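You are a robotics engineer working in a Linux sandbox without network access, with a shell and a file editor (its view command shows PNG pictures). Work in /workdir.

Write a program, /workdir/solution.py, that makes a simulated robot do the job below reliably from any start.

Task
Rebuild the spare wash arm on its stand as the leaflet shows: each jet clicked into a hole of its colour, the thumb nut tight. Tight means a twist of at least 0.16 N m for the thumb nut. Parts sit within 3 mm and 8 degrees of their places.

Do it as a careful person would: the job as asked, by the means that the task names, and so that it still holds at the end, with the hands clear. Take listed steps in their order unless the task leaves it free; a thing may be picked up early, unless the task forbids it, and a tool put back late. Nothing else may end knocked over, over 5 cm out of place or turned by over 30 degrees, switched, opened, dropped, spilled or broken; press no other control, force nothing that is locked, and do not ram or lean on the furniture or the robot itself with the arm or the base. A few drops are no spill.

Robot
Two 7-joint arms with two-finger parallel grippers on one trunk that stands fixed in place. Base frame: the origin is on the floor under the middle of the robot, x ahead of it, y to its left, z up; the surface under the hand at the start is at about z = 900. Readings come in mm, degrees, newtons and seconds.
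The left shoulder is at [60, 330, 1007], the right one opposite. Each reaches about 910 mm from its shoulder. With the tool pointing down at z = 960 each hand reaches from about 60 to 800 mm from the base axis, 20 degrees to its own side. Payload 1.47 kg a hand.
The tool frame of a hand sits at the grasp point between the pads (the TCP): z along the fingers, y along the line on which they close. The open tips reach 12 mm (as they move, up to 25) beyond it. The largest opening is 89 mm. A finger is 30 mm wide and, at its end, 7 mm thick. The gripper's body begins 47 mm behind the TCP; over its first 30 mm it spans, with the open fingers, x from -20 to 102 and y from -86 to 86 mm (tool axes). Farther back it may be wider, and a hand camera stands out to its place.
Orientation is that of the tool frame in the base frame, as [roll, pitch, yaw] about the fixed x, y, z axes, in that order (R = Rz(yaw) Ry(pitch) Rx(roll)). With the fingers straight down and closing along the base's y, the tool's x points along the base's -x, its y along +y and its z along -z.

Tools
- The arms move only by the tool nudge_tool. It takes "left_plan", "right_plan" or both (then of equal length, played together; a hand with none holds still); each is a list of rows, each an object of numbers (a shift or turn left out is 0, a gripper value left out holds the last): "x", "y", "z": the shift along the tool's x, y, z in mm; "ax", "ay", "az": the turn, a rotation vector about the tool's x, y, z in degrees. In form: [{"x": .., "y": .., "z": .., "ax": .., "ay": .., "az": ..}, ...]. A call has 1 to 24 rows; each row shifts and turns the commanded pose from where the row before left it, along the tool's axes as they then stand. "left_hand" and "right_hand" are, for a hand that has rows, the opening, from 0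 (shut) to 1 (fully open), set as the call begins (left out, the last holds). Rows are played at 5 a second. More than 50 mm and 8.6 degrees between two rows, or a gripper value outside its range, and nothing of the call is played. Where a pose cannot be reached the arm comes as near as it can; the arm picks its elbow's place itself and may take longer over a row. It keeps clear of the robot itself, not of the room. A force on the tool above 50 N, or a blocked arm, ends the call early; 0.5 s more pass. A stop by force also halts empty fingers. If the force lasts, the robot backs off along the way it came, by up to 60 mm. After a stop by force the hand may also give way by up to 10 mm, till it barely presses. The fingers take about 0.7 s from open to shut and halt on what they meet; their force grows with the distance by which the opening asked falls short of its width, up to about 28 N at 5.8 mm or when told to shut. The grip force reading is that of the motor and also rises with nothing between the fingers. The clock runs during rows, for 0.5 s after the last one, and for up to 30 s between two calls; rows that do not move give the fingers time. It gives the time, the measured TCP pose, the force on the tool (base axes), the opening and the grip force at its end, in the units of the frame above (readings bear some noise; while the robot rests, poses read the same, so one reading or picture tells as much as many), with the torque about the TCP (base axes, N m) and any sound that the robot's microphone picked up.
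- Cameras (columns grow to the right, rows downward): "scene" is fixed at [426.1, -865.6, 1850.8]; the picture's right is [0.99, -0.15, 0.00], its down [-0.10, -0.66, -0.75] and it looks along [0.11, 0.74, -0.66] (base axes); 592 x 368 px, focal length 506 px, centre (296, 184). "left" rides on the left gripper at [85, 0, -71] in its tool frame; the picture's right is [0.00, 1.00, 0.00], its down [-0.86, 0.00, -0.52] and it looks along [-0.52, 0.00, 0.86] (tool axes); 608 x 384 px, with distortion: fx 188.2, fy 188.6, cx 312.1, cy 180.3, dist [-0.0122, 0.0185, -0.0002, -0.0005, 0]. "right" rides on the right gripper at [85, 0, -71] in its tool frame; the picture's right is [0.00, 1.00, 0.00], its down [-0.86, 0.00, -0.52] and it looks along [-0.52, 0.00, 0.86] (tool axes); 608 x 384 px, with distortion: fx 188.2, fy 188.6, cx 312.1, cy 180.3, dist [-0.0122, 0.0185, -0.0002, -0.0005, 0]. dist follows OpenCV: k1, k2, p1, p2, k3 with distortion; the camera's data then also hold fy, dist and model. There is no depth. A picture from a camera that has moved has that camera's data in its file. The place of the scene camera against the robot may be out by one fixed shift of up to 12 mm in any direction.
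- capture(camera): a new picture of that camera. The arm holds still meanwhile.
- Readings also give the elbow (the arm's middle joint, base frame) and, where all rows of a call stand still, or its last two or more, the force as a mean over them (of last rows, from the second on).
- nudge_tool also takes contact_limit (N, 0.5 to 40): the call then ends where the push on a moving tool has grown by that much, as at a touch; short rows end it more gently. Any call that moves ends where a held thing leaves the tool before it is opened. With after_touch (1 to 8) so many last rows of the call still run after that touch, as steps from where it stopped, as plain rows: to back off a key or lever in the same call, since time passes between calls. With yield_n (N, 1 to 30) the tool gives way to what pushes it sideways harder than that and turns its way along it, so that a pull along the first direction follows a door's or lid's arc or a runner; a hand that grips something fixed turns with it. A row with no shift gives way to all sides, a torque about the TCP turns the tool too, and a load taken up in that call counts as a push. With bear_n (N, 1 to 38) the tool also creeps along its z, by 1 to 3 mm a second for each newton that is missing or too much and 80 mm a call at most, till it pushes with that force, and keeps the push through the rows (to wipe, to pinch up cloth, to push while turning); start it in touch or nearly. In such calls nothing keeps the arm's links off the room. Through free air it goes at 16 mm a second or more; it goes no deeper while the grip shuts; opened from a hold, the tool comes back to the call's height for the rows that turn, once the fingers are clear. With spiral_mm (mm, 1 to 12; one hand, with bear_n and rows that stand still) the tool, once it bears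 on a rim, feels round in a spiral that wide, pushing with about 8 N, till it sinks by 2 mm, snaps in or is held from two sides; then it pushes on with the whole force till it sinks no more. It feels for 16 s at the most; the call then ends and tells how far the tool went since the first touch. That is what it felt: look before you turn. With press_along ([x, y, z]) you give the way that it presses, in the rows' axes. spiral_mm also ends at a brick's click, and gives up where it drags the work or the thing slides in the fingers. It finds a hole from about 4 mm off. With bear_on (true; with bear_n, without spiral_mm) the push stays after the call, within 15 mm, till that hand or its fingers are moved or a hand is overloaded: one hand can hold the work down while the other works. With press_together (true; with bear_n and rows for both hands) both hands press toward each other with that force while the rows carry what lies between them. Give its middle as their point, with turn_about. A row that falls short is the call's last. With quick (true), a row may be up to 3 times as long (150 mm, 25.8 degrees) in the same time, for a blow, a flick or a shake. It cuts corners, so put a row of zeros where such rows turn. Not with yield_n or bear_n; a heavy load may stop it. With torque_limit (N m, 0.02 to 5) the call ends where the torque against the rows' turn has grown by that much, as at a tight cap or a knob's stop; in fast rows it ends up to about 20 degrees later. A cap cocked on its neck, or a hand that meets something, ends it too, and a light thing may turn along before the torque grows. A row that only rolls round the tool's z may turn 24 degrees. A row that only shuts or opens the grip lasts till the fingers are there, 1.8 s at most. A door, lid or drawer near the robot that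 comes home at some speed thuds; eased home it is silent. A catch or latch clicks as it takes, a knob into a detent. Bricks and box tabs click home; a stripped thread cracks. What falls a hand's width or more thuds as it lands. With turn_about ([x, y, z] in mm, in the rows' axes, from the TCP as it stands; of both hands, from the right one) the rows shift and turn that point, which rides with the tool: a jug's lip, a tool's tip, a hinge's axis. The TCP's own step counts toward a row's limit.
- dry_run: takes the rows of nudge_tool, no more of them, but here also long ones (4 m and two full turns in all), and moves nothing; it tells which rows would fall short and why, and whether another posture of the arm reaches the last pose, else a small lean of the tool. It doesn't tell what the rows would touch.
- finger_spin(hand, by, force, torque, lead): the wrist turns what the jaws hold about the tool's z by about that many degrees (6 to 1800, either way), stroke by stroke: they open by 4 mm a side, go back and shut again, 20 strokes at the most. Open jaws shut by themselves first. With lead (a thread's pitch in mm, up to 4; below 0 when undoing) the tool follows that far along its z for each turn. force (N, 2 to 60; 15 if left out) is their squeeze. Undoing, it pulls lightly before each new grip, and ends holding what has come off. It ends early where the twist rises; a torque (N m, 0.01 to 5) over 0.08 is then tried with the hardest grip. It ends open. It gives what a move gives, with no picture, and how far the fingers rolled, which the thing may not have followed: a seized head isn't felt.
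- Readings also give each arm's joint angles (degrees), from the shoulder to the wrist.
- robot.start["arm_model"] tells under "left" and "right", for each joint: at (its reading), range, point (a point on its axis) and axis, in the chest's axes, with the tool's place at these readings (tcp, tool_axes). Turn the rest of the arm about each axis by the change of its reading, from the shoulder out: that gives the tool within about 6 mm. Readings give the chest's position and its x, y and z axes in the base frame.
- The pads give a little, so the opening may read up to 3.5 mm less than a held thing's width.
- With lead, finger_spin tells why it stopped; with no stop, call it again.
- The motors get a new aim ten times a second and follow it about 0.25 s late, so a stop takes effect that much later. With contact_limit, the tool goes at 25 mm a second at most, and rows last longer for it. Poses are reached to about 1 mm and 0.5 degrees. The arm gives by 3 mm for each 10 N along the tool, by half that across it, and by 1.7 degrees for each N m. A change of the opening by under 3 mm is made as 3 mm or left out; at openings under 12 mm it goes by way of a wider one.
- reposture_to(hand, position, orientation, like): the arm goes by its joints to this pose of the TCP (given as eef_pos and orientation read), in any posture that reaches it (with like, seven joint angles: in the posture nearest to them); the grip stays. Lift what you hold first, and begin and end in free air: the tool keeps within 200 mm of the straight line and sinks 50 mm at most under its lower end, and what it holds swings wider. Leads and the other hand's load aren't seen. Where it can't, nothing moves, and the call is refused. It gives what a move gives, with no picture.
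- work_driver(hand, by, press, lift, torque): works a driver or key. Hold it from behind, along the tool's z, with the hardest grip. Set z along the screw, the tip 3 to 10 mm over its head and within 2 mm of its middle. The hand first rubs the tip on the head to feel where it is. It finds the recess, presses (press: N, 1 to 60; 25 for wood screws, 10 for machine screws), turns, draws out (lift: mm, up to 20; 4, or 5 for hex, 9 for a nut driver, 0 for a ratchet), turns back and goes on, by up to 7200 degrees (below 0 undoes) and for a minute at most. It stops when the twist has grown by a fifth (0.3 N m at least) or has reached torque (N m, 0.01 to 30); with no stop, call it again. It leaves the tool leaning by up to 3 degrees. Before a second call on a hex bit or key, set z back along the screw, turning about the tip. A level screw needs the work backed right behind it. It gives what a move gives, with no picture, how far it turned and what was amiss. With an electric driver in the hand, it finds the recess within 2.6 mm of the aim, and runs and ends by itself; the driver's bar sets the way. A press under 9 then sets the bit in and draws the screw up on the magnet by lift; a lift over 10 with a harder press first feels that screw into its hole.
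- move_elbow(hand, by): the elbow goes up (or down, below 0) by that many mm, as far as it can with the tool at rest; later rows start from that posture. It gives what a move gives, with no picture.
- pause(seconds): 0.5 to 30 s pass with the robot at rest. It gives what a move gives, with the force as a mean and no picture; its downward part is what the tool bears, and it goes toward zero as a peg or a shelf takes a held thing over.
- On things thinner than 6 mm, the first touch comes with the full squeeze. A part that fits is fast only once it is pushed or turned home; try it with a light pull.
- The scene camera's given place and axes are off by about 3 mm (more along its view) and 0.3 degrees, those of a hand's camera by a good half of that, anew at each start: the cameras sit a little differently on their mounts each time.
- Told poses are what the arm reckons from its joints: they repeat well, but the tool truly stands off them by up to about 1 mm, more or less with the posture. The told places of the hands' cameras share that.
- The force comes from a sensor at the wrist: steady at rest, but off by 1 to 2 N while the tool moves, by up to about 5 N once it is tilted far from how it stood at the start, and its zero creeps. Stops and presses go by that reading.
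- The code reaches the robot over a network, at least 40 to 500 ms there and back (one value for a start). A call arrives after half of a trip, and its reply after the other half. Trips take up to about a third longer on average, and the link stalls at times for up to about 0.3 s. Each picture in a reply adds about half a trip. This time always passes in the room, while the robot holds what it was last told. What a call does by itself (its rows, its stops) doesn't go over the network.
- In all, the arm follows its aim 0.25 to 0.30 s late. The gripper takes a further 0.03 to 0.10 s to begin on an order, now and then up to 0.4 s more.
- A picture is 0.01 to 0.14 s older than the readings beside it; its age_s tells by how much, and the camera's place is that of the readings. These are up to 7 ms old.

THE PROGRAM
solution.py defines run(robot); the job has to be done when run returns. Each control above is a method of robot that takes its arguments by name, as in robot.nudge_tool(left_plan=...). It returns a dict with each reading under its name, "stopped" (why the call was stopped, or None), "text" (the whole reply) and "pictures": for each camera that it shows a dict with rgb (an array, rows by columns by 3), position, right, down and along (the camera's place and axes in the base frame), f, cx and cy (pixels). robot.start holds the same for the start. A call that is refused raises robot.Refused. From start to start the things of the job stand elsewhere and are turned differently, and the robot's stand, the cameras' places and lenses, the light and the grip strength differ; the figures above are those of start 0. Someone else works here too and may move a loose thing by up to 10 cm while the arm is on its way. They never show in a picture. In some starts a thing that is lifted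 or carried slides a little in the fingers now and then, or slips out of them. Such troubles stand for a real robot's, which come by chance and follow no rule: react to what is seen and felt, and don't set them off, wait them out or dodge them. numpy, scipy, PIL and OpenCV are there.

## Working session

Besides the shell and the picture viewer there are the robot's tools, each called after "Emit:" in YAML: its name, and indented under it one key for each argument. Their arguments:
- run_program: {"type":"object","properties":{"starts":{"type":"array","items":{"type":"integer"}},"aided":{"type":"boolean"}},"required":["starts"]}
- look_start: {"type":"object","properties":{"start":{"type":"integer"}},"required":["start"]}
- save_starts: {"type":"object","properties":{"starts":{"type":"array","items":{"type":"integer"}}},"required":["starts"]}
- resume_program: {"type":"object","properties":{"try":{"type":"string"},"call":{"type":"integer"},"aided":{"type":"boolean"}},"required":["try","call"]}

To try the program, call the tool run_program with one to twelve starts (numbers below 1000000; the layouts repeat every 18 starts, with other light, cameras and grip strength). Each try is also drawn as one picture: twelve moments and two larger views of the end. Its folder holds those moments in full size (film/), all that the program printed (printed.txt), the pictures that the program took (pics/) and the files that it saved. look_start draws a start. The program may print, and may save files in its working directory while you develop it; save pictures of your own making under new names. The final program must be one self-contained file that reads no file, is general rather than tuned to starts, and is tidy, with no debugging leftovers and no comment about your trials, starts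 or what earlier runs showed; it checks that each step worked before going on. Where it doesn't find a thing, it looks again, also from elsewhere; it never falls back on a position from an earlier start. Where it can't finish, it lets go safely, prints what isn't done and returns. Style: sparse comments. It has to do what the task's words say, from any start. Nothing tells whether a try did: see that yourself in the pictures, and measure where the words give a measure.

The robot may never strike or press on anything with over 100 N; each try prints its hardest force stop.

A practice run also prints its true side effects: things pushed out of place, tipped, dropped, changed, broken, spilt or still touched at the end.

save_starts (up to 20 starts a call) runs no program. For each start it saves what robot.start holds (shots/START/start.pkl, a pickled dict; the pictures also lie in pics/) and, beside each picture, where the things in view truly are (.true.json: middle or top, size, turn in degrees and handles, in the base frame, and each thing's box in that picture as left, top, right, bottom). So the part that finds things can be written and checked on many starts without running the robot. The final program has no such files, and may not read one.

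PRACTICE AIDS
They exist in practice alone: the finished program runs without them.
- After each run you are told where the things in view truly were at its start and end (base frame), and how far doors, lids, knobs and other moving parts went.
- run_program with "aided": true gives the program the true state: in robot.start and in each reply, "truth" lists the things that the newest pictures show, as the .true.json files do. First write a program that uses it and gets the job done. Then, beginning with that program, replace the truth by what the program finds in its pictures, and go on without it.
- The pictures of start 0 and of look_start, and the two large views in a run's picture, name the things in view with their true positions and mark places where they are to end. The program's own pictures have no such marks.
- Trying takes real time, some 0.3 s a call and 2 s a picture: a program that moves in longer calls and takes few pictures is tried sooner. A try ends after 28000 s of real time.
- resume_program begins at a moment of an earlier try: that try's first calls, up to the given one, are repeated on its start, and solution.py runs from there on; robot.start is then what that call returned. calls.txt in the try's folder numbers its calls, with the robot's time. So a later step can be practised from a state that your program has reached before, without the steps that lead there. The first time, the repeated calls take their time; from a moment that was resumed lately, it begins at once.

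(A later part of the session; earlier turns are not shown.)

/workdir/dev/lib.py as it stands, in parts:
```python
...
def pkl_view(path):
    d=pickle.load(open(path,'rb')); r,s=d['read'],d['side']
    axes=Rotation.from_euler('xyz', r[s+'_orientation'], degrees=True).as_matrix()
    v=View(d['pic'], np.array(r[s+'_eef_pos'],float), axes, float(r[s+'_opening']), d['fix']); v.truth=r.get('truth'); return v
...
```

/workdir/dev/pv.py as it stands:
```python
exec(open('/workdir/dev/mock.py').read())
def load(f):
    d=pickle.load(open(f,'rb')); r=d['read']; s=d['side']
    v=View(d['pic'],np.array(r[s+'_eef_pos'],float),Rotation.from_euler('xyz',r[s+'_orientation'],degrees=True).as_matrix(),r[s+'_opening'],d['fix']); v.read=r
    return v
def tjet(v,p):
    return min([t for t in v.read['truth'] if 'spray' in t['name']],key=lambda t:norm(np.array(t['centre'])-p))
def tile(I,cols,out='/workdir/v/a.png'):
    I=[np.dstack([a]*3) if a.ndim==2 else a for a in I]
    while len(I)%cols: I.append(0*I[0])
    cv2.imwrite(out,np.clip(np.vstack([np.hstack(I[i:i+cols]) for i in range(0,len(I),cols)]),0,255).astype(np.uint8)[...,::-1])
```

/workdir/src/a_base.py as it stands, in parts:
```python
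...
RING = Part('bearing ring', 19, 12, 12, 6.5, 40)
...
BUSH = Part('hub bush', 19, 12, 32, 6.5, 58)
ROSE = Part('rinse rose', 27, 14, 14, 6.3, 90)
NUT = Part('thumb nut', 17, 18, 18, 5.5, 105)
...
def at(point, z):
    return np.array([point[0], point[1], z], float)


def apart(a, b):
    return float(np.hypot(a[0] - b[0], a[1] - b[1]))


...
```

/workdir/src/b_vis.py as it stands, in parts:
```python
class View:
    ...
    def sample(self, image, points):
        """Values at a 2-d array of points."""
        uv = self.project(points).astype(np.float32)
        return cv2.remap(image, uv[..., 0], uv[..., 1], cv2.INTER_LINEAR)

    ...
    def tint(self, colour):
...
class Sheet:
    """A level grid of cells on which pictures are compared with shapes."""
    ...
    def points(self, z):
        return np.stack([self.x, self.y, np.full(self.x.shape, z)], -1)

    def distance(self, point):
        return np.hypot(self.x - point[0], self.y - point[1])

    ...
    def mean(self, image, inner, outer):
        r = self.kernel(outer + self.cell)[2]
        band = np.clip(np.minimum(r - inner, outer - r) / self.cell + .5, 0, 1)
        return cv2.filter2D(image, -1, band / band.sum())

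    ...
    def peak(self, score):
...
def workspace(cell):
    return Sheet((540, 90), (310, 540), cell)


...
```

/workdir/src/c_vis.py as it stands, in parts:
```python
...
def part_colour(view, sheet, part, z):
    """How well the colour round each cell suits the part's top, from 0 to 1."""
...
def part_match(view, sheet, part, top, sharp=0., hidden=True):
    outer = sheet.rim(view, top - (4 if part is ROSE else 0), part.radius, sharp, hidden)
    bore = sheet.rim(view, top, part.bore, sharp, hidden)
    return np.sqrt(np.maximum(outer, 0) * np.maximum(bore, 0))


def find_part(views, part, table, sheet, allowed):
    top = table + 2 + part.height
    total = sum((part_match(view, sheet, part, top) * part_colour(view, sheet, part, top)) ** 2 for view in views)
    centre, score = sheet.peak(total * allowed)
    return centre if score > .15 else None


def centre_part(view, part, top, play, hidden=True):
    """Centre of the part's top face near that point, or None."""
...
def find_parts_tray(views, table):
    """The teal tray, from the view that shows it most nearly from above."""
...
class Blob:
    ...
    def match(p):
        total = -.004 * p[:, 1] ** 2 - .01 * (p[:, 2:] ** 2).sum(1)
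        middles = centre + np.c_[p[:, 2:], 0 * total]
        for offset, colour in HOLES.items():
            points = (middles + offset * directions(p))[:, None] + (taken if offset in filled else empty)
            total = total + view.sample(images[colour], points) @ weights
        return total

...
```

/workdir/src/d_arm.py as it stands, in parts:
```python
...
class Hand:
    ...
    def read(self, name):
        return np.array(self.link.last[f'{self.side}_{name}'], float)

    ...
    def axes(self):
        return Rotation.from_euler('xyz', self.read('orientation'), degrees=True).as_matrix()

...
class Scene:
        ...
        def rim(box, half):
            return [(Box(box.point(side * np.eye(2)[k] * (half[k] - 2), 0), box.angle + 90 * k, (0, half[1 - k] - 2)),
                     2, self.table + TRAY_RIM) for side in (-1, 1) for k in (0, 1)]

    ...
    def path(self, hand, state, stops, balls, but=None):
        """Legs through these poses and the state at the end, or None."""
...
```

View /workdir/runs/046_start262/film.png

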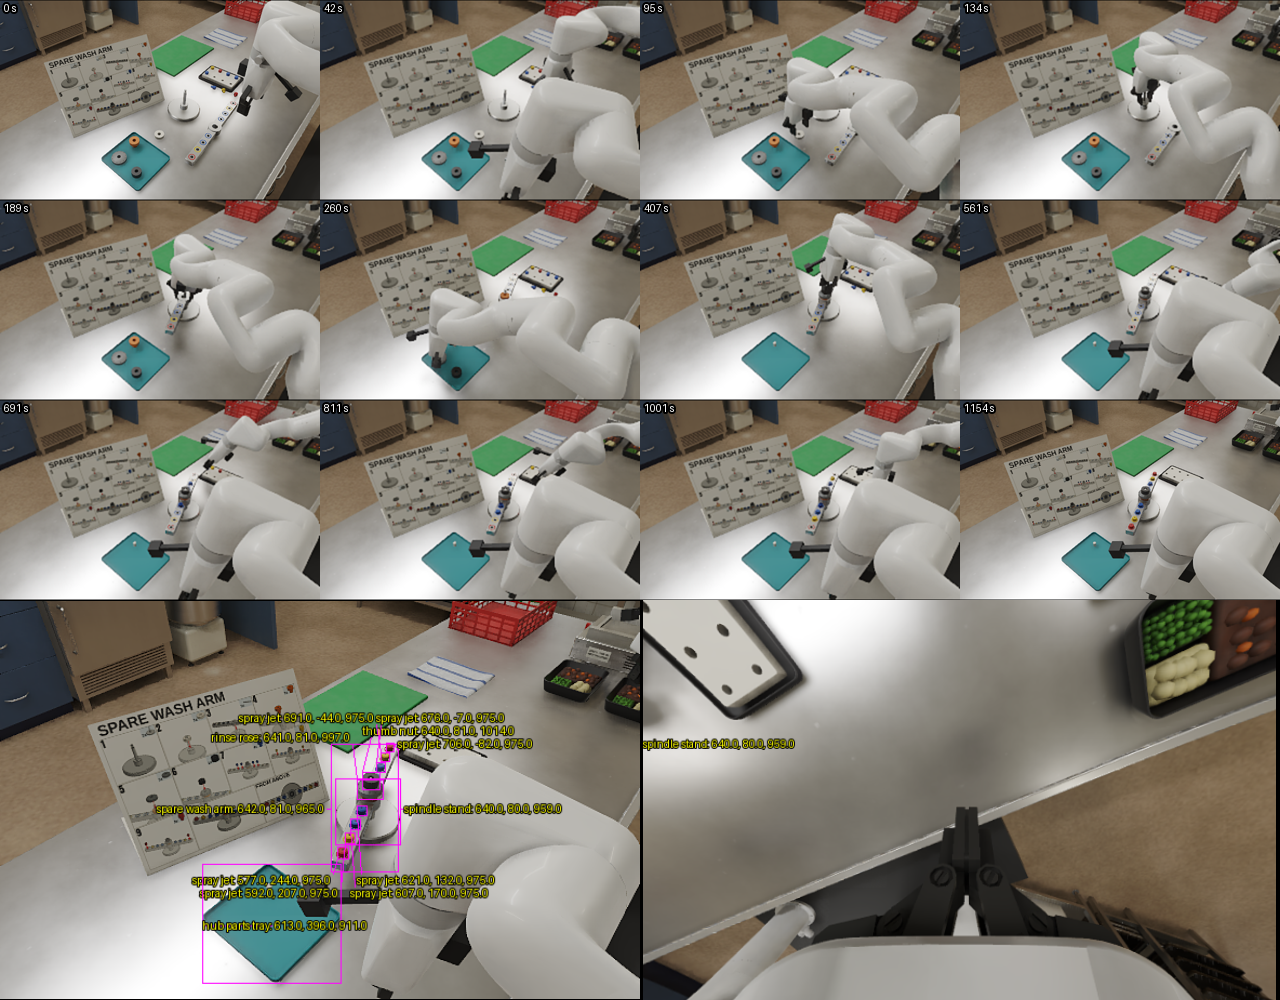

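```bash
cd /workdir && grep -n -i "force\|stop" runs/046_start262/calls.txt | grep -v -i "contact\|torque" | head; sed -n 1,5p runs/046_start262/calls.txt | cut -c1-200; grep -E "stroke|twist|pressed|bush top|lowered|   >" runs/046_start262/log.txt | cut -c1-200; ls runs/046_start261/ | grep pkl | tr '\n' ' ' | cut -c1-600; cat dev/six.py
```

```text
1 4.7 s nudge_tool
2 10.2 s nudge_tool
3 11.3 s nudge_tool
4 13.0 s nudge_tool
5 14.2 s pause
#61 t113 lowered bearing ring True 102.2 [ 1.2 0.1 -0.2]
#77 t134 lowered bearing ring False 49.7 [ 0.2 -0.2 -0.1]
#107 t174 lowered wash arm True 50.2 [ 0.5 -0.1 -2.3]
#139 t219 lowered hub bush True 74.21 [ 0.2 0.1 -3.4]
#158 t247 bush top -0.18
#178 t273 lowered rinse rose True 90.0 [0.1 0.1 0.5]
#197 t298 lowered thumb nut True 113.7 [ 0.5 -0.7 0.1]
#198 t302 stroke 112 112 None [-0. -0. 0.] [ 1.5 -2.9 -0.8]
#205 t321 stroke 224 336 None [-0. -0. 0.] [-3.  1.6 0.1]
#212 t339 stroke 216 552 None [ 0. -0. 0.] [-4.5 2.7 0.2]
#219 t358 stroke 224 776 None [0. 0. 0.] [-2.3 3.8 0.2]
#227 t378 stroke 224 1000 None [ 0. -0. 0.] [-4.3 2.2 0.2]
#236 t400 stroke 224 1224 None [0.3 0.2 0. ] [ 5.4 -0.6 0.2]
#245 t422 stroke 224 1448 None [ 0.2 0.2 -0. ] [ 1.3 -0.3 0. ]
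#252 t441 stroke 224 1672 None [-0. -0. 0.] [-2.4 0.6 0.1]
#259 t460 stroke 232 1904 None [-0.1 -0.1 0. ] [-4.9 4.9 0.1]
#266 t480 stroke 232 2136 None [ 0. -0.1 0. ] [0.6 2.3 0.1]
#272 t493 stroke 10.08 2156 stopped in row 3 (left hand): the torque grew by the amount asked; the commanded pose is now the measured one [-0.  0. -0.2] [-2.1 1.8 0.7]
#277 t499 twist 0.14
#278 t501 twist 0.16
#279 t502 twist 0.23
#280 t503 twist 0.23
#281 t504 twist 0.29
#443 t736    > nudge_tool  [heard: snap]
#444 t738 pressed [-95] 1 1 5.75
#457 t756    > nudge_tool  [heard: snap]
#458 t758 pressed [-55] 2 2 3.15
#471 t781    > nudge_tool  [heard: snap]
#472 t783 pressed [55] 3 3 3.7
#485 t801    > nudge_tool  [heard: snap]
#486 t803 pressed [95] 4 4 6.8
#600 t976    > nudge_tool  [heard: snap]
#601 t978    > nudge_tool  [heard: snap]
#602 t980 pressed [-135 135] 6 6 1.63
#713 t1141    > nudge_tool  [heard: snap, snap]
#714 t1143 pressed [-175 175] 8 8 1.48
p006.pkl p009.pkl p013.pkl p016.pkl p022.pkl p025.pkl p028.pkl p035.pkl p038.pkl p041.pkl p044.pkl p048.pkl p056.pkl p076.pkl p085.pkl p117.pkl p126.pkl p158.pkl p172.pkl p186.pkl p189.pkl p192.pkl p195.pkl p198.pkl p201.pkl p207.pkl p210.pkl p213.pkl p219.pkl p222.pkl p225.pkl p228.pkl p233.pkl p236.pkl p239.pkl p244.pkl p247.pkl p255.pkl p353.pkl p356.pkl p359.pkl p362.pkl p377.pkl p392.pkl p397.pkl p409.pkl p423.pkl p426.pkl p436.pkl p450.pkl p455.pkl p469.pkl p481.pkl p486.pkl p501.pkl p514.pkl p528.pkl p543.pkl p546.pkl p549.pkl p559.pkl p574.pkl p577.pkl p590.pkl p605.pkl p610.pkl p614.p
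import sys,pickle,cv2,numpy as np
I=[np.asarray(pickle.load(open('/workdir/runs/'+f+'.pkl','rb'))['pic']['rgb']) for f in sys.argv[2:]]
while len(I)%2: I.append(0*I[0])
cv2.imwrite('/workdir/v/'+sys.argv[1],np.vstack([np.hstack(I[i:i+2]) for i in range(0,len(I),2)])[...,::-1])
```

```bash
cd /workdir && python3 dev/six.py a.png 046_start261/p186 046_start261/p195 046_start261/p207 046_start261/p219 046_start261/p247 046_start261/p222; cut -c1-170 runs/046_start262/log.txt | sed -n '1,400p' | grep -v -E "stroke|twist|pressed" | head -150
```

```text
#28 t53 fix right 900.3 [ 0.8 -0.3 -1.  0.2 0. -0.2]
#41 t80 fix left 899.8 [ 1.3 -2. -2.3 -0.1 0.3 -0.1]
#41 t80 jets [bR bR bL bR yL yR rL rR]
#44 t90 stays 0.72
#44 t90 plan bearing ring -7.39 0.0 -23.32
#56 t106 stays 0.54
#56 t106 in hand bearing ring [ 0.2 -0.2 -1. ]
#61 t113 lowered bearing ring True 102.2 [ 1.2 0.1 -0.2]
#66 t119 spindle [ 3. -1.2 0.3] [ 0.1 0.2 -0.4]
#75 t130 spindle [ 0.2 -1.2 -0.1] [1. 2.4 0. ]
#77 t134 lowered bearing ring False 49.7 [ 0.2 -0.2 -0.1]
#82 t139 spindle [ 0.6 -0.1 -0.4] [ 0. -0.1 0.5]
#86 t144 spindle [ 0. -0.1 -0.5] [ 0.2 0.8 -0.6]
#90 t149 plan wash arm -84.94 10.0 -68.0
#103 t165 stays 0.7
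#103 t165 in hand wash arm [-0.5 0.2 -2. ]
#107 t174 lowered wash arm True 50.2 [ 0.5 -0.1 -2.3]
#112 t182 spindle [ 1.8 -3.2 0. ] [-2.1 5.2 0. ]
#117 t190 spindle [-4.1 -1.6 0. ] [ 4.8 1.9 -0.3]
#120 t194 plan hub bush 2.66 10.0 -23.33
#131 t209 stays 0.55
#131 t209 in hand hub bush [ 0.3 -0.4 0. ]
#139 t219 lowered hub bush True 74.21 [ 0.2 0.1 -3.4]
#157 t245 bear [30.] [42.] [15.9] [[-7.6 3.6]]
#158 t247 bush top -0.18
#159 t248 plan rinse rose 39.99 10.0 -23.31
#175 t268 stays 0.61
#175 t268 in hand rinse rose [-0. -0.4 0. ]
#178 t273 lowered rinse rose True 90.0 [0.1 0.1 0.5]
#180 t276 plan thumb nut 11.78 10.0 -23.31
#192 t293 stays 0.61
#192 t293 in hand thumb nut [-0. -0.5 0. ]
#197 t298 lowered thumb nut True 113.7 [ 0.5 -0.7 0.1]
#288 t518 bar 6.88 [0.1 0.2 0. ] 111.8 -0.12
#294 t525 jets [bR bR bL bR yL yR rL rR]
#300 t535 grasp blue [ 621. -136.  909.3] 25 yaw 102.27 lean 0.0 -90.0 [-10.  -6.  19.4]
#303 t541 over jet 0.91 [-0.1 -0.6 0. ]
#308 t548 took False [ 0.5 -0.1 -0. ] 24.8 [-0.3 0.1 -0.3]
#319 t565 grasp blue [388.7 -28.8 909.3] 18 yaw 74.61 lean -10.0 80.0 [-5.  0. 20.2]
#322 t570 over jet 0.92 [0.5 0.7 0. ]
#328 t578 took False [-0.4 -0.2 -0.3] 17.6 [-0.3 0. -0.4]
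#332 t585 in hand 0.89 [0. 0.4 0.2] 0
#332 t585 bar 4.44 [-0.3 0.7 0. ] 111.76 -0.24
#332 t585 hole -95 [676.2 -7.3 974.7] [ 0.3 -0.5 0. ]
#339 t597 insert -95 yaw -8.2 seated 10.86 18.25 [ 0.1 -0.6 15.3] [-0.2 -0.2 -0.7]
#340 t598 insert -95 yaw -8.2 seated 10.86 12.75 [0.2 0.6 9.8] [0.2 0.6 0. ]
#346 t605 bar 4.37 [0.6 0.9 0. ] 111.74 -0.28
#346 t605 sits -95 0.93 [ 0.5 -0.6 0. ]
#346 t605 grasp blue [ 574.9 -257.6 926.8] 18 yaw -0.0 lean 30.0 30.0 [-10. -0. 21.]
#349 t609 over jet 0.91 [-1.1 0.6 0. ]
#352 t614 took False [-0. -0.1 0.5] 17.9 [-0.2 0.3 -0.2]
#356 t619 in hand 0.79 [-0.  0.1 0.1] 0
#356 t619 bar 7.11 [-0.6 -0.3 0. ] 111.88 -0.12
#356 t619 hole -55 [661.5 30.4 974.4] [ 0.1 -0.2 0. ]
#364 t630 insert -55 yaw 21.74 seated 7.5 7.89 [ 0.5 -0.9 7.3] [0. 0.3 0.6]
#370 t636 bar 7.14 [ 0.1 -0.3 0. ] 112.02 -0.12
#370 t636 sits -55 0.96 [ 0.2 -0.1 0. ]
#370 t636 unwind right [ 624.3  15.5 1036. ] [ 66.3 19.2 -38.5 97.2 10.4 38.3  4.5]
#372 t641 unwound [ 15.5 -29.3  1.1 123.8  0.  70.8  1.6]
#372 t641 grasp blue [ 620.1 -255.5 926.8] 18 yaw 15.0 lean 30.0 30.0 [-10. -0. 21.]
#375 t645 over jet 0.91 [-1.6 0.3 0. ]
#381 t654 took False [0.5 0. 0.1] 17.6 [ 0.1 0.2 -0.2]
#387 t661 in hand 0.77 [0.6 0.2 0.7] 0
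#387 t661 bar 6.69 [0.4 0.5 0. ] 112.08 -0.36
#387 t661 hole 55 [620.9 132.5 974. ] [ 0.2 -0.4 0. ]
#392 t670 insert 55 yaw 22.02 seated 7.5 7.9 [0.4 0.6 7.7] [0. 0. 0.6]
#398 t676 bar 6.73 [0. 0.5 0. ] 111.44 -0.44
#398 t676 sits 55 0.96 [ 0.2 -0.5 0. ]
#398 t676 grasp blue [ 708.5 -195.2 926.8] 18 yaw 15.0 lean 30.0 30.0 [-10. -0. 21.]
#403 t683 over jet 0.91 [-2.5 -0.  0. ]
#408 t690 took False [ 0.1 0.7 -0.3] 17.6 [ 0.2 -0.2 0.8]
#414 t698 in hand 0.81 [ 0.3 -0.  0.7] 0
#414 t698 bar 5.5 [0.1 0. 0. ] 111.44 -0.32
#414 t698 hole 95 [607. 170.6 973.8] [ 0.2 -0.4 0. ]
#422 t709 insert 95 yaw 21.44 seated 7.5 9.13 [-0.2 -0.3 7.2] [ 0. -0.1 0.6]
#423 t711 insert 95 yaw 21.44 seated 7.5 6.93 [-0.7 0.5 5. ] [0.3 0.1 5.3]
#430 t718 bar 5.65 [-0.4 -0.3 0. ] 111.78 -0.48
#430 t718 sits 95 0.96 [ 0.2 -0.7 0. ]
#435 t723 sits -95 0.96 [ 0.4 -0.8 0. ]
#443 t736    > nudge_tool  [heard: snap]
#443 t736 bear [15.7] [25.] [9.7] [[-0.3 -0.6]]
#448 t742 sits -55 0.96 [0.6 0. 0. ]
#457 t756    > nudge_tool  [heard: snap]
#457 t756 bear [21.6] [30.] [7.4] [[-0.8 -2.2]]
#463 t768 sits 55 0.85 [-0.8 -0.7 0. ]
#471 t781    > nudge_tool  [heard: snap]
#471 t781 bear [22.5] [25.] [8.] [[-3.3 2. ]]
#476 t787 sits 95 0.95 [-0.6 -1.7 0. ]
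#485 t801    > nudge_tool  [heard: snap]
#485 t801 bear [25.2] [30.] [10.9] [[-3.4 4.6]]
#495 t820 drag yellow [ 577.8 -148.1 909.3] 75
#497 t821 over jet 0.91 [ 0.6 -0.7 0. ]
#514 t844 grasp yellow [ 583.9 -132.6 909.3] 18 yaw -35.87 lean -15.0 75.0 [ 7.5 -0. 19.4]
#517 t848 over jet 0.81 [ 0.4 -1.  0. ]
#526 t860 took False [-0.  0.1 0.4] 17.9 [ 0.2 0.1 -0.3]
#537 t877 grasp yellow [387.9 -28. 909.3] 18 yaw 44.0 lean -10.0 80.0 [-5.  0. 20.2]
#540 t882 over jet 0.88 [0.5 0.1 0. ]
#545 t889 took False [0.2 0.1 0.5] 17.6 [ 0.1 0.1 -0.3]
#549 t894 in hand 0.78 [-0.4 -0.1 0.7] 0
#549 t894 bar 2.34 [-0.4 -1.3 0. ] 112.3 -0.12
#549 t894 hole -135 [692.2 -44.4 974.6] [0.1 0.8 0. ]
#552 t903 insert -135 yaw 66.78 seated 9.95 13.03 [-0.2 0.  8.2] [0.4 0.3 0. ]
#553 t905 insert -135 yaw 66.78 seated 9.95 9.23 [0.3 0.7 4.4] [0.4 0. 1.3]
#559 t911 bar 2.5 [-0.5 -2.  0. ] 111.52 0.0
#559 t911 sits -135 0.89 [1.1 2.9 0. ]
#559 t911 grasp yellow [ 711.1 -251.6 926.8] 18 yaw -0.0 lean 30.0 30.0 [-10. -0. 21.]
#562 t916 over jet 0.9 [-2.6 0.5 0. ]
#565 t921 took False [ 0.1 -0.3 0.7] 17.9 [ 0.2 0. -0.6]
#571 t929 in hand 0.79 [0.4 0.2 0.7] 0
#571 t929 bar 3.68 [0.4 2.7 0. ] 111.78 2.32
#571 t929 hole 135 [590.8 206.4 979.8] [-0.1 0.3 0. ]
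#574 t937 insert 135 yaw 21.52 seated 7.5 7.79 [ 0.6 0.3 -2.2] [0.3 0.3 0.2]
#580 t944 bar 3.55 [0.6 0.3 0. ] 111.92 1.24
#580 t944 sits 135 0.96 [-0.1 -0.5 0. ]
#585 t952 sits -135 0.96 [ 0.2 -1.2 0. ]
#589 t959 sits 135 0.96 [ 0.8 -1.6 0. ]
#600 t976    > nudge_tool  [heard: snap]
#601 t978    > nudge_tool  [heard: snap]
#601 t978 bear [27.2 30. ] [32.4 27.6] [4.5 6.9] [[-5.3 -1.5] [-7.4 2.6]]
#611 t991 grasp red [ 520.7 -161.3 909.3] 25 yaw 14.6 lean 0.0 -90.0 [ 1.2 6. 19.4]
#616 t998 over jet 0.9 [ 0.8 -0.2 0. ]
#620 t1004 took False [ 0.5 -0.3 0.1] 24.8 [ 0.1 0.1 -0.6]
#625 t1014 unwind right [414.9 -90.6 969.6] [ 74. -10.2 -37.9 125.2 -7.1 62.9 -50. ]
#627 t1018 unwound [ 15.5 -29.4  1. 123.8  0.3 70.7  1.1]
#633 t1024 grasp red [421.2 -91.2 909.3] 18 yaw 0.67 lean -10.0 80.0 [-5. -0. 20.2]
#636 t1028 over jet 0.76 [ 0.8 -0.2 0. ]
#643 t1037 took False [-0.2 -0.4 -0.4] 17.6 [-0.1 0.2 -0.3]
#647 t1043 in hand 0.87 [-0.4 -0.3 -0.3] 0
#647 t1043 bar 3.07 [-0.9 -2.7 0. ] 111.42 -0.24
#647 t1043 hole -175 [704.6 -84.1 975. ] [1.1 2.5 0. ]
#655 t1056 insert -175 yaw 51.92 seated 10.55 10.63 [-0.9 0.4 3.4] [0.6 0.5 0.6]
#661 t1063 bar 3.7 [-0.9 -0.5 0. ] 111.26 -0.28
#661 t1063 sits -175 0.83 [2.8 4.9 0. ]
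#667 t1073 bar 5.56 [-0.1 -0.3 0. ] 111.88 0.44
#670 t1077 bar 3.76 [ 0.4 -1.2 0. ] 111.56 -1.0
#670 t1077 sits -175 0.94 [0.2 1.3 0. ]
#670 t1077 unwind right [ 649.3 -81.5 1054.2] [ 1.9 12.9 27.1 98.6 -28.  44.7 42.7]
#672 t1080 unwound [ 15.4 -29.6  1.1 124.  0.1 70.5  1.4]
#672 t1080 grasp red [ 665. -253.4 926.8] 18 yaw -0.0 lean 30.0 30.0 [-10. -0. 21.]
#675 t1084 over jet 0.9 [-1.7 0.2 0. ]
#681 t1092 took False [-0.1 0.3 0.1] 17.9 [0.3 0.5 0. ]
#686 t1099 in hand 0.78 [0.4 0.3 0.6] 0
#686 t1099 bar 3.09 [-0. 2. 0.] 111.82 0.2
#686 t1099 hole 175 [576.2 244.8 974.9] [ 0.2 -0.6 0. ]
#689 t1106 insert 175 yaw 21.56 seated 7.5 7.87 [-0.8 -0.9 0.8] [0.1 0.4 0.9]
#695 t1113 bar 3.22 [0.1 1.2 0. ] 112.28 1.92
#695 t1113 sits 175 0.96 [ 0.8 -1.7 0. ]
#700 t1122 sits -175 0.97 [-0.5 -2.5 0. ]
#704 t1127 sits 175 0.95 [ 1.3 -2.3 0. ]
#713 t1141    > nudge_tool  [heard: snap, snap]
```

View /workdir/v/a.png

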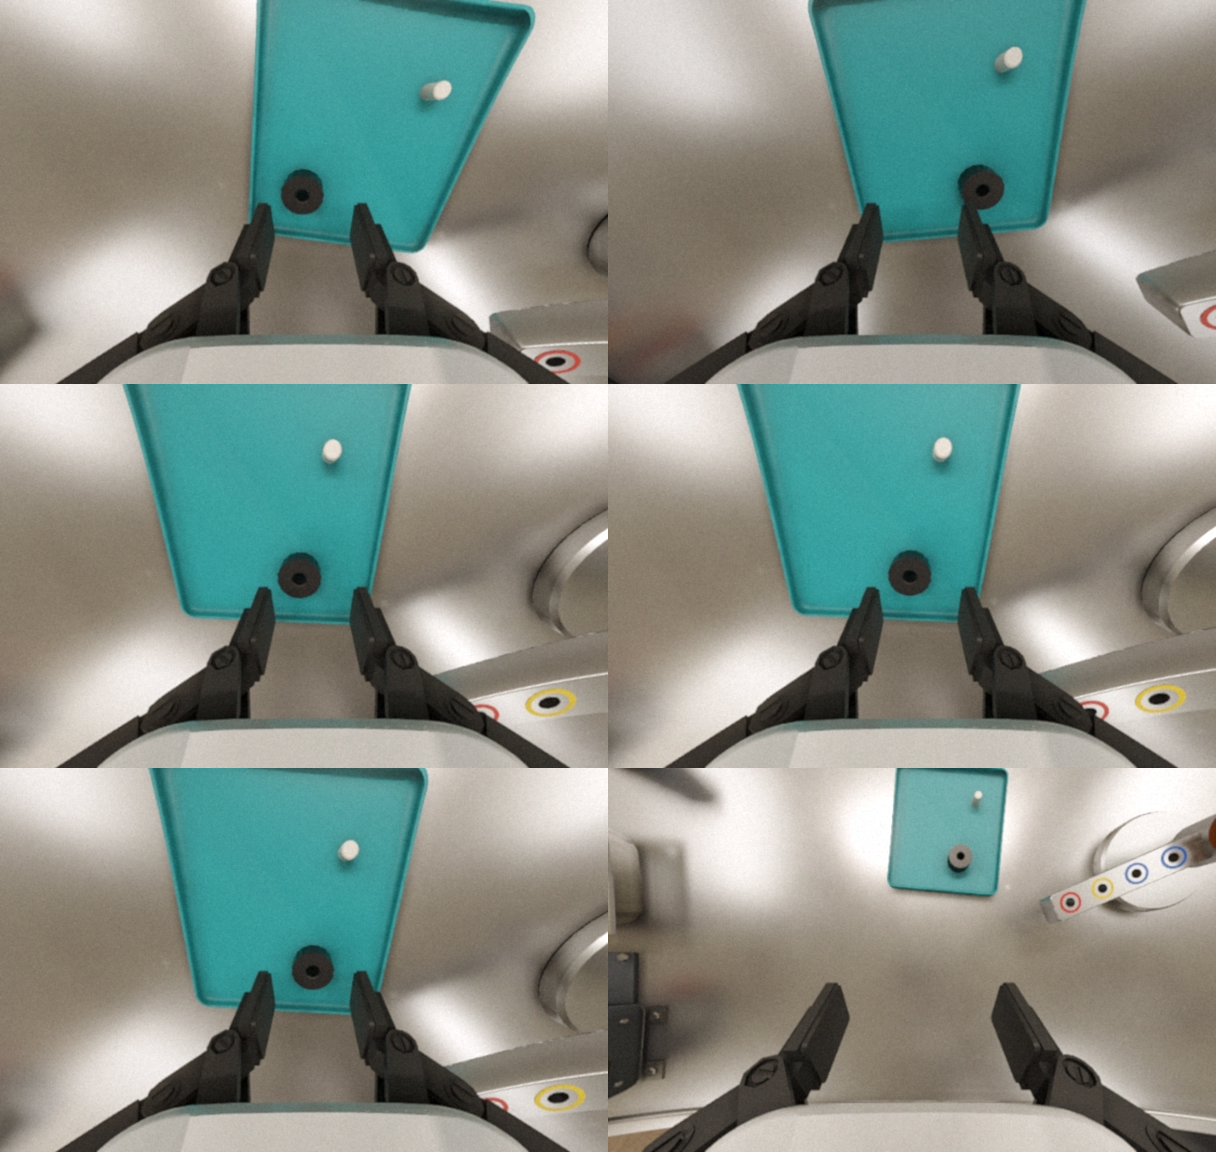

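```bash
cd /workdir && sed -n 75,161p src/b_vis.py; grep -n "^def " src/b_vis.py src/c_vis.py; sed -n '/^def find_part(/,/^def find_parts_tray/p' src/c_vis.py | head -90; ls dev
```

```text
        return cv2.remap(image, uv[..., 0], uv[..., 1], cv2.INTER_LINEAR)

    def sees(self, point, radius):
        return self.sample(self.free, (point + radius * circle(12))[None]).mean()

    def tint(self, colour):
        if colour not in self.tints:
            r, g, b = cv2.split(self.rgb)
            self.tints[colour] = np.maximum(0, {
                'blue': lambda: b - np.maximum(r, g),
                'yellow': lambda: np.minimum(r, g) - b - .8 * abs(r - g),
                'red': lambda: r - g - 1.2 * abs(g - b),
                'orange': lambda: np.minimum(r - g, g - b),
                'teal': lambda: (np.minimum(g, b) - r - abs(b - g)) / (g + 20),
                'light': lambda: np.minimum(np.minimum(r, g), b)}[colour]())
        return self.tints[colour]

    def cover(self, colour):
        """How much of each pixel is covered by a thing of that colour."""
        if (colour, 'cover') not in self.tints:
            bright = self.rgb.max(2) + 30
            tint = self.tint(colour) * np.sqrt(200 / bright)
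            level = cv2.dilate(cv2.GaussianBlur(tint, (0, 0), .7), np.ones((5, 5), np.uint8))
            strong = np.clip((self.tint(colour) / bright - .06) / .08, 0, 1)
            self.tints[colour, 'cover'] = strong * np.clip(2.3 * tint / np.maximum(level, 45) - .45, 0, 1)
        return self.tints[colour, 'cover']


def circle(count):
    angles = np.arange(count) * 2 * np.pi / count
    return np.stack([np.cos(angles), np.sin(angles), 0 * angles], 1)


class Sheet:
    """A level grid of cells on which pictures are compared with shapes."""

    def __init__(self, centre, half, cell):
        self.cell = cell
        counts = np.ceil(np.broadcast_to(half, 2) / cell).astype(int)
        self.x, self.y = np.meshgrid(*[c + cell * np.arange(-n, n + 1) for c, n in zip(centre, counts)],
                                     indexing='ij')

    def points(self, z):
        return np.stack([self.x, self.y, np.full(self.x.shape, z)], -1)

    def distance(self, point):
        return np.hypot(self.x - point[0], self.y - point[1])

    def kernel(self, half):
        k = Sheet((0, 0), half, self.cell)
        return k.x, k.y, np.hypot(k.x, k.y)

    def mean(self, image, inner, outer):
        r = self.kernel(outer + self.cell)[2]
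        band = np.clip(np.minimum(r - inner, outer - r) / self.cell + .5, 0, 1)
        return cv2.filter2D(image, -1, band / band.sum())

    def rim(self, view, z, radius, sharp=0., hidden=True):
        """How well edges at height z follow a circle round each cell."""
        points = self.points(z)
        image = view.sample(view.rgb, points)
        grain = max(self.cell, view.grain(points[len(points) // 2, points.shape[1] // 2]) * .7)
        image = cv2.GaussianBlur(image, (0, 0), .5 * grain / self.cell)
        gx, gy = (cv2.Sobel(image, -1, *d) * grain / self.cell / 8 for d in ((0, 1), (1, 0)))
        power = (gx * gx + gy * gy).mean(2) + 3
        weight = (power / 100) ** sharp / power
        if hidden:
            weight *= view.sample(view.free, points) > .99
        x, y, r = self.kernel(radius + 2 * grain)
        band = np.exp(-((r - radius) / (.7 * grain)) ** 2)
        band /= band.sum() * np.maximum(r, 1e-6) ** 2
        return (cv2.filter2D((gx * gx - gy * gy).mean(2) * weight, -1, band * (x * x - y * y))
                + cv2.filter2D((gx * gy).mean(2) * weight, -1, band * 4 * x * y))

    def peak(self, score):
        i, j = np.unravel_index(np.argmax(score), score.shape)
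        point = np.array([self.x[i, j], self.y[i, j]])
        for k, line in enumerate((score[max(i - 1, 0):i + 2, j], score[i, max(j - 1, 0):j + 2])):
            if len(line) == 3 and line[0] + line[2] < 2 * line[1]:
                point[k] += self.cell * (line[0] - line[2]) / (2 * (line[0] + line[2] - 2 * line[1]))
        return point, float(score[i, j])


def workspace(cell):
    return Sheet((540, 90), (310, 540), cell)


src/b_vis.py:103:def circle(count):
src/b_vis.py:158:def workspace(cell):
src/b_vis.py:162:def colour_ring(view, point, colour, play):
src/b_vis.py:176:def find_bar(views, z, filled=()):
src/b_vis.py:203:def bar_marks(views, centre, direction, play, offsets=HOLES):
src/b_vis.py:212:def mark_errors(marks, centre, direction, fix=None):
src/b_vis.py:216:def refine_bar(views, centre, angle, play=9):
src/b_vis.py:225:def calibrate(views, centre, angle):
src/b_vis.py:239:def find_stand(views, table, sheet, odds):
src/b_vis.py:245:def centre_stand(view, guess):
src/c_vis.py:19:def part_colour(view, sheet, part, z):
src/c_vis.py:34:def part_match(view, sheet, part, top, sharp=0., hidden=True):
src/c_vis.py:40:def find_part(views, part, table, sheet, allowed):
src/c_vis.py:47:def centre_part(view, part, top, play, hidden=True):
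src/c_vis.py:59:def held_part(view, part, top):
src/c_vis.py:75:def find_parts_tray(views, table):
src/c_vis.py:91:def find_jet_tray(views, table):
src/c_vis.py:169:def overlap(blobs, head, axis, bodies=JET_BODIES, swell=0.):
src/c_vis.py:178:def fit_jet(blobs, pose, start, prior=0., bodies=JET_BODIES):
src/c_vis.py:196:def upright_jet(blobs, head):
src/c_vis.py:200:def free_jet(blobs, head, axis):
src/c_vis.py:205:def loose_jet(blobs, guess, table):
src/c_vis.py:225:def jet_spots(views, colour, z):
src/c_vis.py:242:def fit_mounted_bar(view, centre, angle, filled, hidden=None):
def find_part(views, part, table, sheet, allowed):
    top = table + 2 + part.height
    total = sum((part_match(view, sheet, part, top) * part_colour(view, sheet, part, top)) ** 2 for view in views)
    centre, score = sheet.peak(total * allowed)
    return centre if score > .15 else None


def centre_part(view, part, top, play, hidden=True):
    """Centre of the part's top face near that point, or None."""
    sheet = Sheet(top, play + part.radius + 4, .4)
    near = sheet.distance(top) < play
    good = part_match(view, sheet, part, top[2], 0, hidden) * part_colour(view, sheet, part, top[2]) * near
    rough, score = sheet.peak(good)
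    if score < .35:
        return None
    sharp = part_match(view, sheet, part, top[2], .3, hidden)
    return at(sheet.peak(sharp * (sheet.distance(rough) < 2.5))[0], top[2])


def held_part(view, part, top):
    """Top of a part in the fingers; its size in the picture tells whether it has slid up or down."""
    level = centre_part(view, part, top, 4, hidden=False)
    if level is not None and apart(level, top) < 1.2:
        return level
    found = []
    for rise in np.arange(-10., 4):
        sheet = Sheet(top, part.radius + 10, .4)
        shift = sheet.points(top[2]) - top
        likely = 1 - .1 * (shift @ view.axes[:, 1]) ** 2 - .01 * sheet.distance(top) ** 2 - .001 * rise ** 2
        centre, score = sheet.peak(part_match(view, sheet, part, top[2] + rise, .3, False) * np.maximum(likely, 0))
        found.append((score, at(centre, top[2] + rise)))
    score, centre = max(found, key=lambda f: f[0])
    return centre if score > .25 else None


def find_parts_tray(views, table):
b_hold.py
b_hold2.py
b_part.py
base.py
cam.py
e1.py
e10.py
e2.py
e3.py
e4.py
e5.py
e6.py
e7.py
e8.py
e9.py
ed1.py
h138.py
hv.py
inh.py
ins.py
kin.py
layouts.pk
lib.py
lint.py
m_hub.py
m_hub2.py
m_ins.py
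m_jet.py
m_reach.py
mock.py
mont.py
mot.py
probe.py
pv.py
rock.py
s200.py
s201.py
six.py
t1.py
t_bar.py
t_stand.py
t_stay.py
tilt.py
tv.py
```

```bash
cd /workdir && sed -n 1,39p src/c_vis.py; cat dev/lib.py dev/b_part.py | head -90
```

```text
class Box:
    """A level rectangle."""

    def __init__(self, centre, angle, half):
        self.centre, self.angle, self.half = np.array(centre[:2], float), angle, np.array(half, float)
        self.axes = np.array([heading(angle)[:2], heading(angle + 90)[:2]])

    def outside(self, points):
        """Signed level distance from its edge."""
        d = abs((points[..., :2] - self.centre) @ self.axes.T) - self.half
        return np.linalg.norm(np.maximum(d, 0), axis=-1) + np.minimum(d.max(-1), 0)

    def point(self, local, z):
        flat = self.centre + np.asarray(local, float) @ self.axes
        return np.concatenate([flat, np.full(flat.shape[:-1] + (1,), z)], -1)


def part_colour(view, sheet, part, z):
    """How well the colour round each cell suits the part's top, from 0 to 1."""
    image = view.sample(view.rgb, sheet.points(z))
    mean = sheet.mean(image, part.bore + 3, part.radius - 3)
    r, g, b = cv2.split(mean)
    high = mean.max(2) + 1
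    if part is BUSH:
        return np.clip(np.minimum(r - g, g - b) / high / .08 - .3, 0, 1)
    shade = high / np.median(view.tint('light')[view.free > 0])
    grey = np.clip((.4 - (high - mean.min(2)) / (high + 30)) / .15, 0, 1)
    if part is NUT:
        return grey * np.clip((.8 - shade) / .15, 0, 1)
    return grey * np.clip((shade - (.7 if part is RING else .4)) / .15, 0, 1)


def part_match(view, sheet, part, top, sharp=0., hidden=True):
    outer = sheet.rim(view, top - (4 if part is ROSE else 0), part.radius, sharp, hidden)
    bore = sheet.rim(view, top, part.bore, sharp, hidden)
    return np.sqrt(np.maximum(outer, 0) * np.maximum(bore, 0))


import pickle, glob, json, re, sys, cv2, numpy as np
src=''.join(l for f in 'a_base b_vis c_vis d_arm e_job f_jets'.split() for l in open(f'/workdir/src/{f}.py') if not l.rstrip().endswith('#D'))
exec(src)
np.set_printoptions(suppress=True, precision=2, linewidth=200)
def pkl_view(path):
    d=pickle.load(open(path,'rb')); r,s=d['read'],d['side']
    axes=Rotation.from_euler('xyz', r[s+'_orientation'], degrees=True).as_matrix()
    v=View(d['pic'], np.array(r[s+'_eef_pos'],float), axes, float(r[s+'_opening']), d['fix']); v.truth=r.get('truth'); return v
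def png_view(path, fix, opening):
    p=json.load(open(path.replace('.png','.json'))); p['rgb']=cv2.imread(path)[...,::-1]
    C=np.array([p['right'],p['down'],p['along']]).T; a=np.radians(31)
    N=np.array([[0,1,0],[-np.cos(a),0,-np.sin(a)],[-np.sin(a),0,np.cos(a)]]).T
    axes=Rotation.from_matrix(C@N.T).as_matrix()
    return View(p, np.array(p['position'])-axes@[85,0,-71], axes, opening, np.array(fix,float))
exec(open('/workdir/dev/pv.py').read())
import re
P={p.name:p for p in (RING,ARM,BUSH,ROSE,NUT)}; R={}
for d in sorted(glob.glob('/workdir/runs/01[67]_start*'))[::2]+['/workdir/runs/017_start8']:
    for l in open(d+'/log.txt'):
        m=re.match(r'#(\d+) t\d+ in hand (bearing ring|wash arm|hub bush|rinse rose|thumb nut)',l)
        if not m: continue
        v=load(f'{d}/p{int(m[1]):03d}.pkl'); part=P[m[2]]
        t=[t for t in v.read['truth'] if m[2] in t['name']][0]; top=at(t['centre'],t['centre'][2]+part.height/2)
        for k,sl in enumerate(([0,0,0],[0,0,3],[0,0,7],3*unit(at(v.axes[:,0],0)))):
            s=held_part(v,part,top+sl)
            R.setdefault((m[2],k),[]).append([99,99] if s is None else [apart(s,top),s[2]-top[2]])
for k in sorted(R): a=np.array(R[k]); print(k,'xy',a[:,0].round(1),'z',a[:,1].round(0))
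```

```bash
cd /workdir && cat > dev/n261.py <<'E'
exec(open('/workdir/dev/lib.py').read())
d='/workdir/runs/046_start261/'
print([l for l in open(d+'log.txt') if 'fix' in l])
for pair in ((189,192),(198,201),(210,213),(222,225),(222,225,228,233,236,239,244)):
    V=[pkl_view(d+'p%03d.pkl'%n) for n in pair]; sh=workspace(1.5)
    c=find_part(V,NUT,900,sh,1); t=find_parts_tray(V,900); print(pair,c,t and (t.centre,t.angle))
for n in (207,219,247):
    v=pkl_view(d+'p%03d.pkl'%n)
    for z in (918,920,922,924):
        top=at(c,z); sh=Sheet(top,40,.4)
        m=part_match(v,sh,NUT,z); col=part_colour(v,sh,NUT,z)
        print(n,z,v.tcp,sh.peak(m*col),sh.peak(m)[1],sh.peak(sh.rim(v,z,17)),sh.peak(sh.rim(v,z,5.5)*(sh.distance(top)<12)))
E
python3 dev/n261.py
```

```text
['#28 t49 fix right 899.8 [-0.5 -0.8 -0.5 0.  0.1 -0.1]\n', '#41 t77 fix left 900.3 [ 0.9 -0.7 4.2 -0.1 0.  0. ]\n']
(189, 192) [655.43 372.19] (array([701.49, 337.95]), 175.51539611816406)
(198, 201) [649.49 310.88] (array([700.57, 338.05]), 175.3225860595703)
(210, 213) [647.86 312.33] (array([701.15, 337.56]), 175.28524017333984)
(222, 225) None (array([700.92, 337.82]), 175.45195770263672)
(222, 225, 228, 233, 236, 239, 244) [656.05 320.26] (array([701.17, 338.83]), 175.85537719726562)
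207 918 [649.  310.3 974.7] (array([654.76, 320.33]), 0.8886049161580707) 0.8886049161580707 (array([654.46, 320.36]), 0.8806220755693908) (array([654.93, 320.34]), 0.9049008594770922)
207 920 [649.  310.3 974.7] (array([655.75, 320.17]), 0.8876547862637859) 0.8876547862637859 (array([655.28, 320.19]), 0.8858071440748374) (array([655.9 , 320.21]), 0.9001042016845888)
207 922 [649.  310.3 974.7] (array([656.67, 320.05]), 0.877856048110753) 0.877856048110753 (array([656.08, 320.  ]), 0.8854454404444366) (array([656.86, 320.03]), 0.8958292411516391)
207 924 [649.  310.3 974.7] (array([657.64, 319.89]), 0.8718357855521036) 0.8718357855521036 (array([656.89, 319.8 ]), 0.8815851324531117) (array([657.83, 319.85]), 0.8873573450159877)
219 918 [647.5 312.1 976.1] (array([654.7 , 320.05]), 0.8842676863989937) 0.8842676863989937 (array([654.34, 320.14]), 0.88066173282995) (array([654.94, 319.99]), 0.9056442486722098)
219 920 [647.5 312.1 976.1] (array([655.62, 319.87]), 0.888497815153364) 0.888497815153364 (array([655.14, 319.99]), 0.8866604919178664) (array([655.86, 319.88]), 0.9034820479182796)
219 922 [647.5 312.1 976.1] (array([656.56, 319.7 ]), 0.8807768495947358) 0.8807768495947358 (array([655.9 , 319.84]), 0.8859386879258341) (array([656.79, 319.73]), 0.9035514978201873)
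219 924 [647.5 312.1 976.1] (array([657.44, 319.53]), 0.8671216410701106) 0.8671216410701106 (array([656.72, 319.71]), 0.8784007365309952) (array([657.69, 319.58]), 0.9007004015392196)
247 918 [657.8 320.6 976.4] (array([654.62, 320.07]), 0.8714106346753591) 0.8714106346753591 (array([654.22, 319.99]), 0.8744087722721915) (array([654.9 , 320.11]), 0.8931126438777024)
247 920 [657.8 320.6 976.4] (array([655.69, 320.07]), 0.8694925797594516) 0.8694925797594516 (array([655.11, 319.95]), 0.881882216598544) (array([655.97, 320.09]), 0.8888501146484575)
247 922 [657.8 320.6 976.4] (array([656.77, 320.05]), 0.8564220846484893) 0.8564220846484893 (array([655.98, 319.95]), 0.8815682888345316) (array([657.04, 320.09]), 0.8795612059534619)
247 924 [657.8 320.6 976.4] (array([657.84, 320.06]), 0.8388315943053435) 0.8388315943053435 (array([656.9 , 319.96]), 0.8749909695741491) (array([658.12, 320.07]), 0.8762368020183822)
```

```bash
cd /workdir && cat > dev/wide.py <<'E'
exec(open('/workdir/dev/lib.py').read())
import os
from multiprocessing import Pool
cv2.setNumThreads(1)
P={p.name:p for p in (RING,BUSH,ROSE,NUT)}
def job(d):
    out=[]
    if not os.path.exists(d+'/log.txt'): return out
    pk=sorted(int(f[-7:-4]) for f in glob.glob(d+'/p???.pkl')); L=open(d+'/log.txt').read().split('\n')
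    for i,l in enumerate(L):
        m=re.match(r'#(\d+) t\d+ plan (bearing ring|hub bush|rinse rose|thumb nut)',l)
        if not m: continue
        n=[k for k in pk if k>int(m[1])]
        if not n: continue
        v=pkl_view(d+'/p%03d.pkl'%n[0]); part=P[m[2]]
        again=any(x.startswith('#%d '%n[0]) and 'AGAIN' in x for x in L[i:i+6])
        top=at(v.tcp+v.axes[:,2]*22,902+part.height)
        sh=Sheet(top,45+part.radius+4,.4); g=part_match(v,sh,part,top[2])*part_colour(v,sh,part,top[2])*(sh.distance(top)<45)
        c,s=sh.peak(g); s2=(g*(sh.distance(c)>part.radius+8)).max()
        out.append((d[14:],n[0],part.name,again,apart(c,top),s,s2))
    return out
with Pool(4) as p: R=sum(p.map(job,sorted(glob.glob('/workdir/runs/0[2-4]*'))),[])
for name in P:
    a=np.array([r[4:] for r in R if r[2]==name and not r[3]])
    print(name,len(a),'score',np.percentile(a[:,1],[0,2,10,50]),'second',np.percentile(a[:,2],[50,90,98,100]))
for r in R:
    if r[3]: print(*r[:3],'d %.0f s %.2f s2 %.2f'%r[4:])
E
nproc; time python3 dev/wide.py
```

```text
2
bearing ring 89 score [0.76 0.96 0.96 0.97] second [0.08 0.14 0.15 0.17]
hub bush 71 score [0.92 0.92 0.93 0.96] second [0. 0. 0. 0.]
rinse rose 68 score [0.88 0.89 0.91 0.93] second [0.04 0.06 0.07 0.07]
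thumb nut 63 score [0.79 0.81 0.85 0.88] second [0.   0.   0.01 0.01]
028_start137 66 bearing ring d 28 s 0.13 s2 0.09
028_start153 196 thumb nut d 9 s 0.88 s2 0.00
032_start213 49 bearing ring d 8 s 0.30 s2 0.08
034_start213 49 bearing ring d 8 s 0.29 s2 0.12
044_start9 268 thumb nut d 9 s 0.91 s2 0.00
045_start14 236 rinse rose d 41 s 0.18 s2 0.02
046_start261 186 thumb nut d 8 s 0.86 s2 0.00
046_start261 195 thumb nut d 44 s 0.22 s2 0.00
046_start261 207 thumb nut d 10 s 0.89 s2 0.00
046_start261 219 thumb nut d 9 s 0.89 s2 0.00
046_start263 233 thumb nut d 44 s 0.00 s2 0.00
046_start271 167 rinse rose d 41 s 0.09 s2 0.00
real	0m17.355s
user	0m28.027s
sys	0m4.533s
```

```bash
cd /workdir && cat > dev/nutc.py <<'E'
exec(open('/workdir/dev/lib.py').read())
import os
from multiprocessing import Pool
cv2.setNumThreads(1)
def job(d):
    if not os.path.exists(d+'/log.txt'): return
    pk=sorted(int(f[-7:-4]) for f in glob.glob(d+'/p???.pkl')); T=open(d+'/log.txt').read()
    m=re.search(r'#(\d+) t\d+ plan thumb nut',T)
    if not m or 'SHOVED' in T or 'FAKE' in T or pk[0]>10: return
    n=[k for k in pk if k>int(m[1])]
    if not n: return
    v=pkl_view(d+'/p%03d.pkl'%n[0]); true=centre_part(v,NUT,at(v.tcp+v.axes[:,2]*22,922),14)
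    if true is None: return
    V=[pkl_view(d+'/p%03d.pkl'%k) for k in pk[:2]]
    for w in V: w.fix=v.fix
    sh=workspace(1.5); top=920; M=[]
    for w in V:
        image = w.sample(w.rgb, sh.points(top)); mean = sh.mean(image, NUT.bore + 3, NUT.radius - 3); high = mean.max(2) + 1
        shade = high / np.median(w.tint('light')[w.free > 0]); grey = np.clip((.4 - (high - mean.min(2)) / (high + 30)) / .15, 0, 1)
        M.append((part_match(w,sh,NUT,top),grey,shade))
    k=sh.distance(true).argmin(); out=[]
    for f in (lambda s: np.clip((.8-s)/.15,0,1), lambda s: np.clip((1.2-s)/.55,0,1),lambda s: np.clip((1.4-s)/.75,0,1)):
        tot=sum((a*g*f(s))**2 for a,g,s in M); c,s=sh.peak(tot)
        out+= [apart(c,true),s,(tot*(sh.distance(true)>25)).max()]
    return d[14:],[round(float(s.flat[k]),2) for _,_,s in M],np.array(out)
with Pool(2) as p: R=[r for r in p.map(job,sorted(glob.glob('/workdir/runs/0[1-4]*'))) if r]
A=np.array([r[2] for r in R]); print(len(R)); print(np.percentile(A,[0,5,50,95,100],axis=0))
for r in R:
    if r[2][0]>4 or r[2][3]>4 or r[2][6]>4 or r[2][8]>.6*r[2][7] or r[2][1]<.3: print(*r)
E
time python3 dev/nutc.py
```

```text
54
[[ 0.23  0.14  0.06  0.23  0.53  0.09  0.23  0.74  0.13]
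 [ 0.43  0.18  0.06  0.33  0.62  0.09  0.32  0.8   0.14]
 [ 1.07  1.65  0.1   0.97  1.66  0.14  0.96  1.66  0.18]
 [ 5.66  1.75  0.13  1.58  1.75  0.19  1.55  1.75  0.23]
 [12.61  1.8   0.15  2.09  1.8   0.22  2.09  1.8   0.24]]
017_start9 [1.01, 0.77] [11.52  0.15  0.1   0.96  0.6   0.13  0.85  0.8   0.13]
018_start45 [1.05, 0.8] [12.61  0.14  0.12  0.43  0.53  0.14  0.4   0.74  0.14]
028_start153 [1.03, 0.77] [12.26  0.19  0.08  0.33  0.59  0.12  0.3   0.8   0.14]
046_start261 [1.09, 0.73] [1.04 0.15 0.12 0.93 0.63 0.16 0.88 0.79 0.16]
real	0m18.187s
user	0m25.300s
sys	0m4.893s
```

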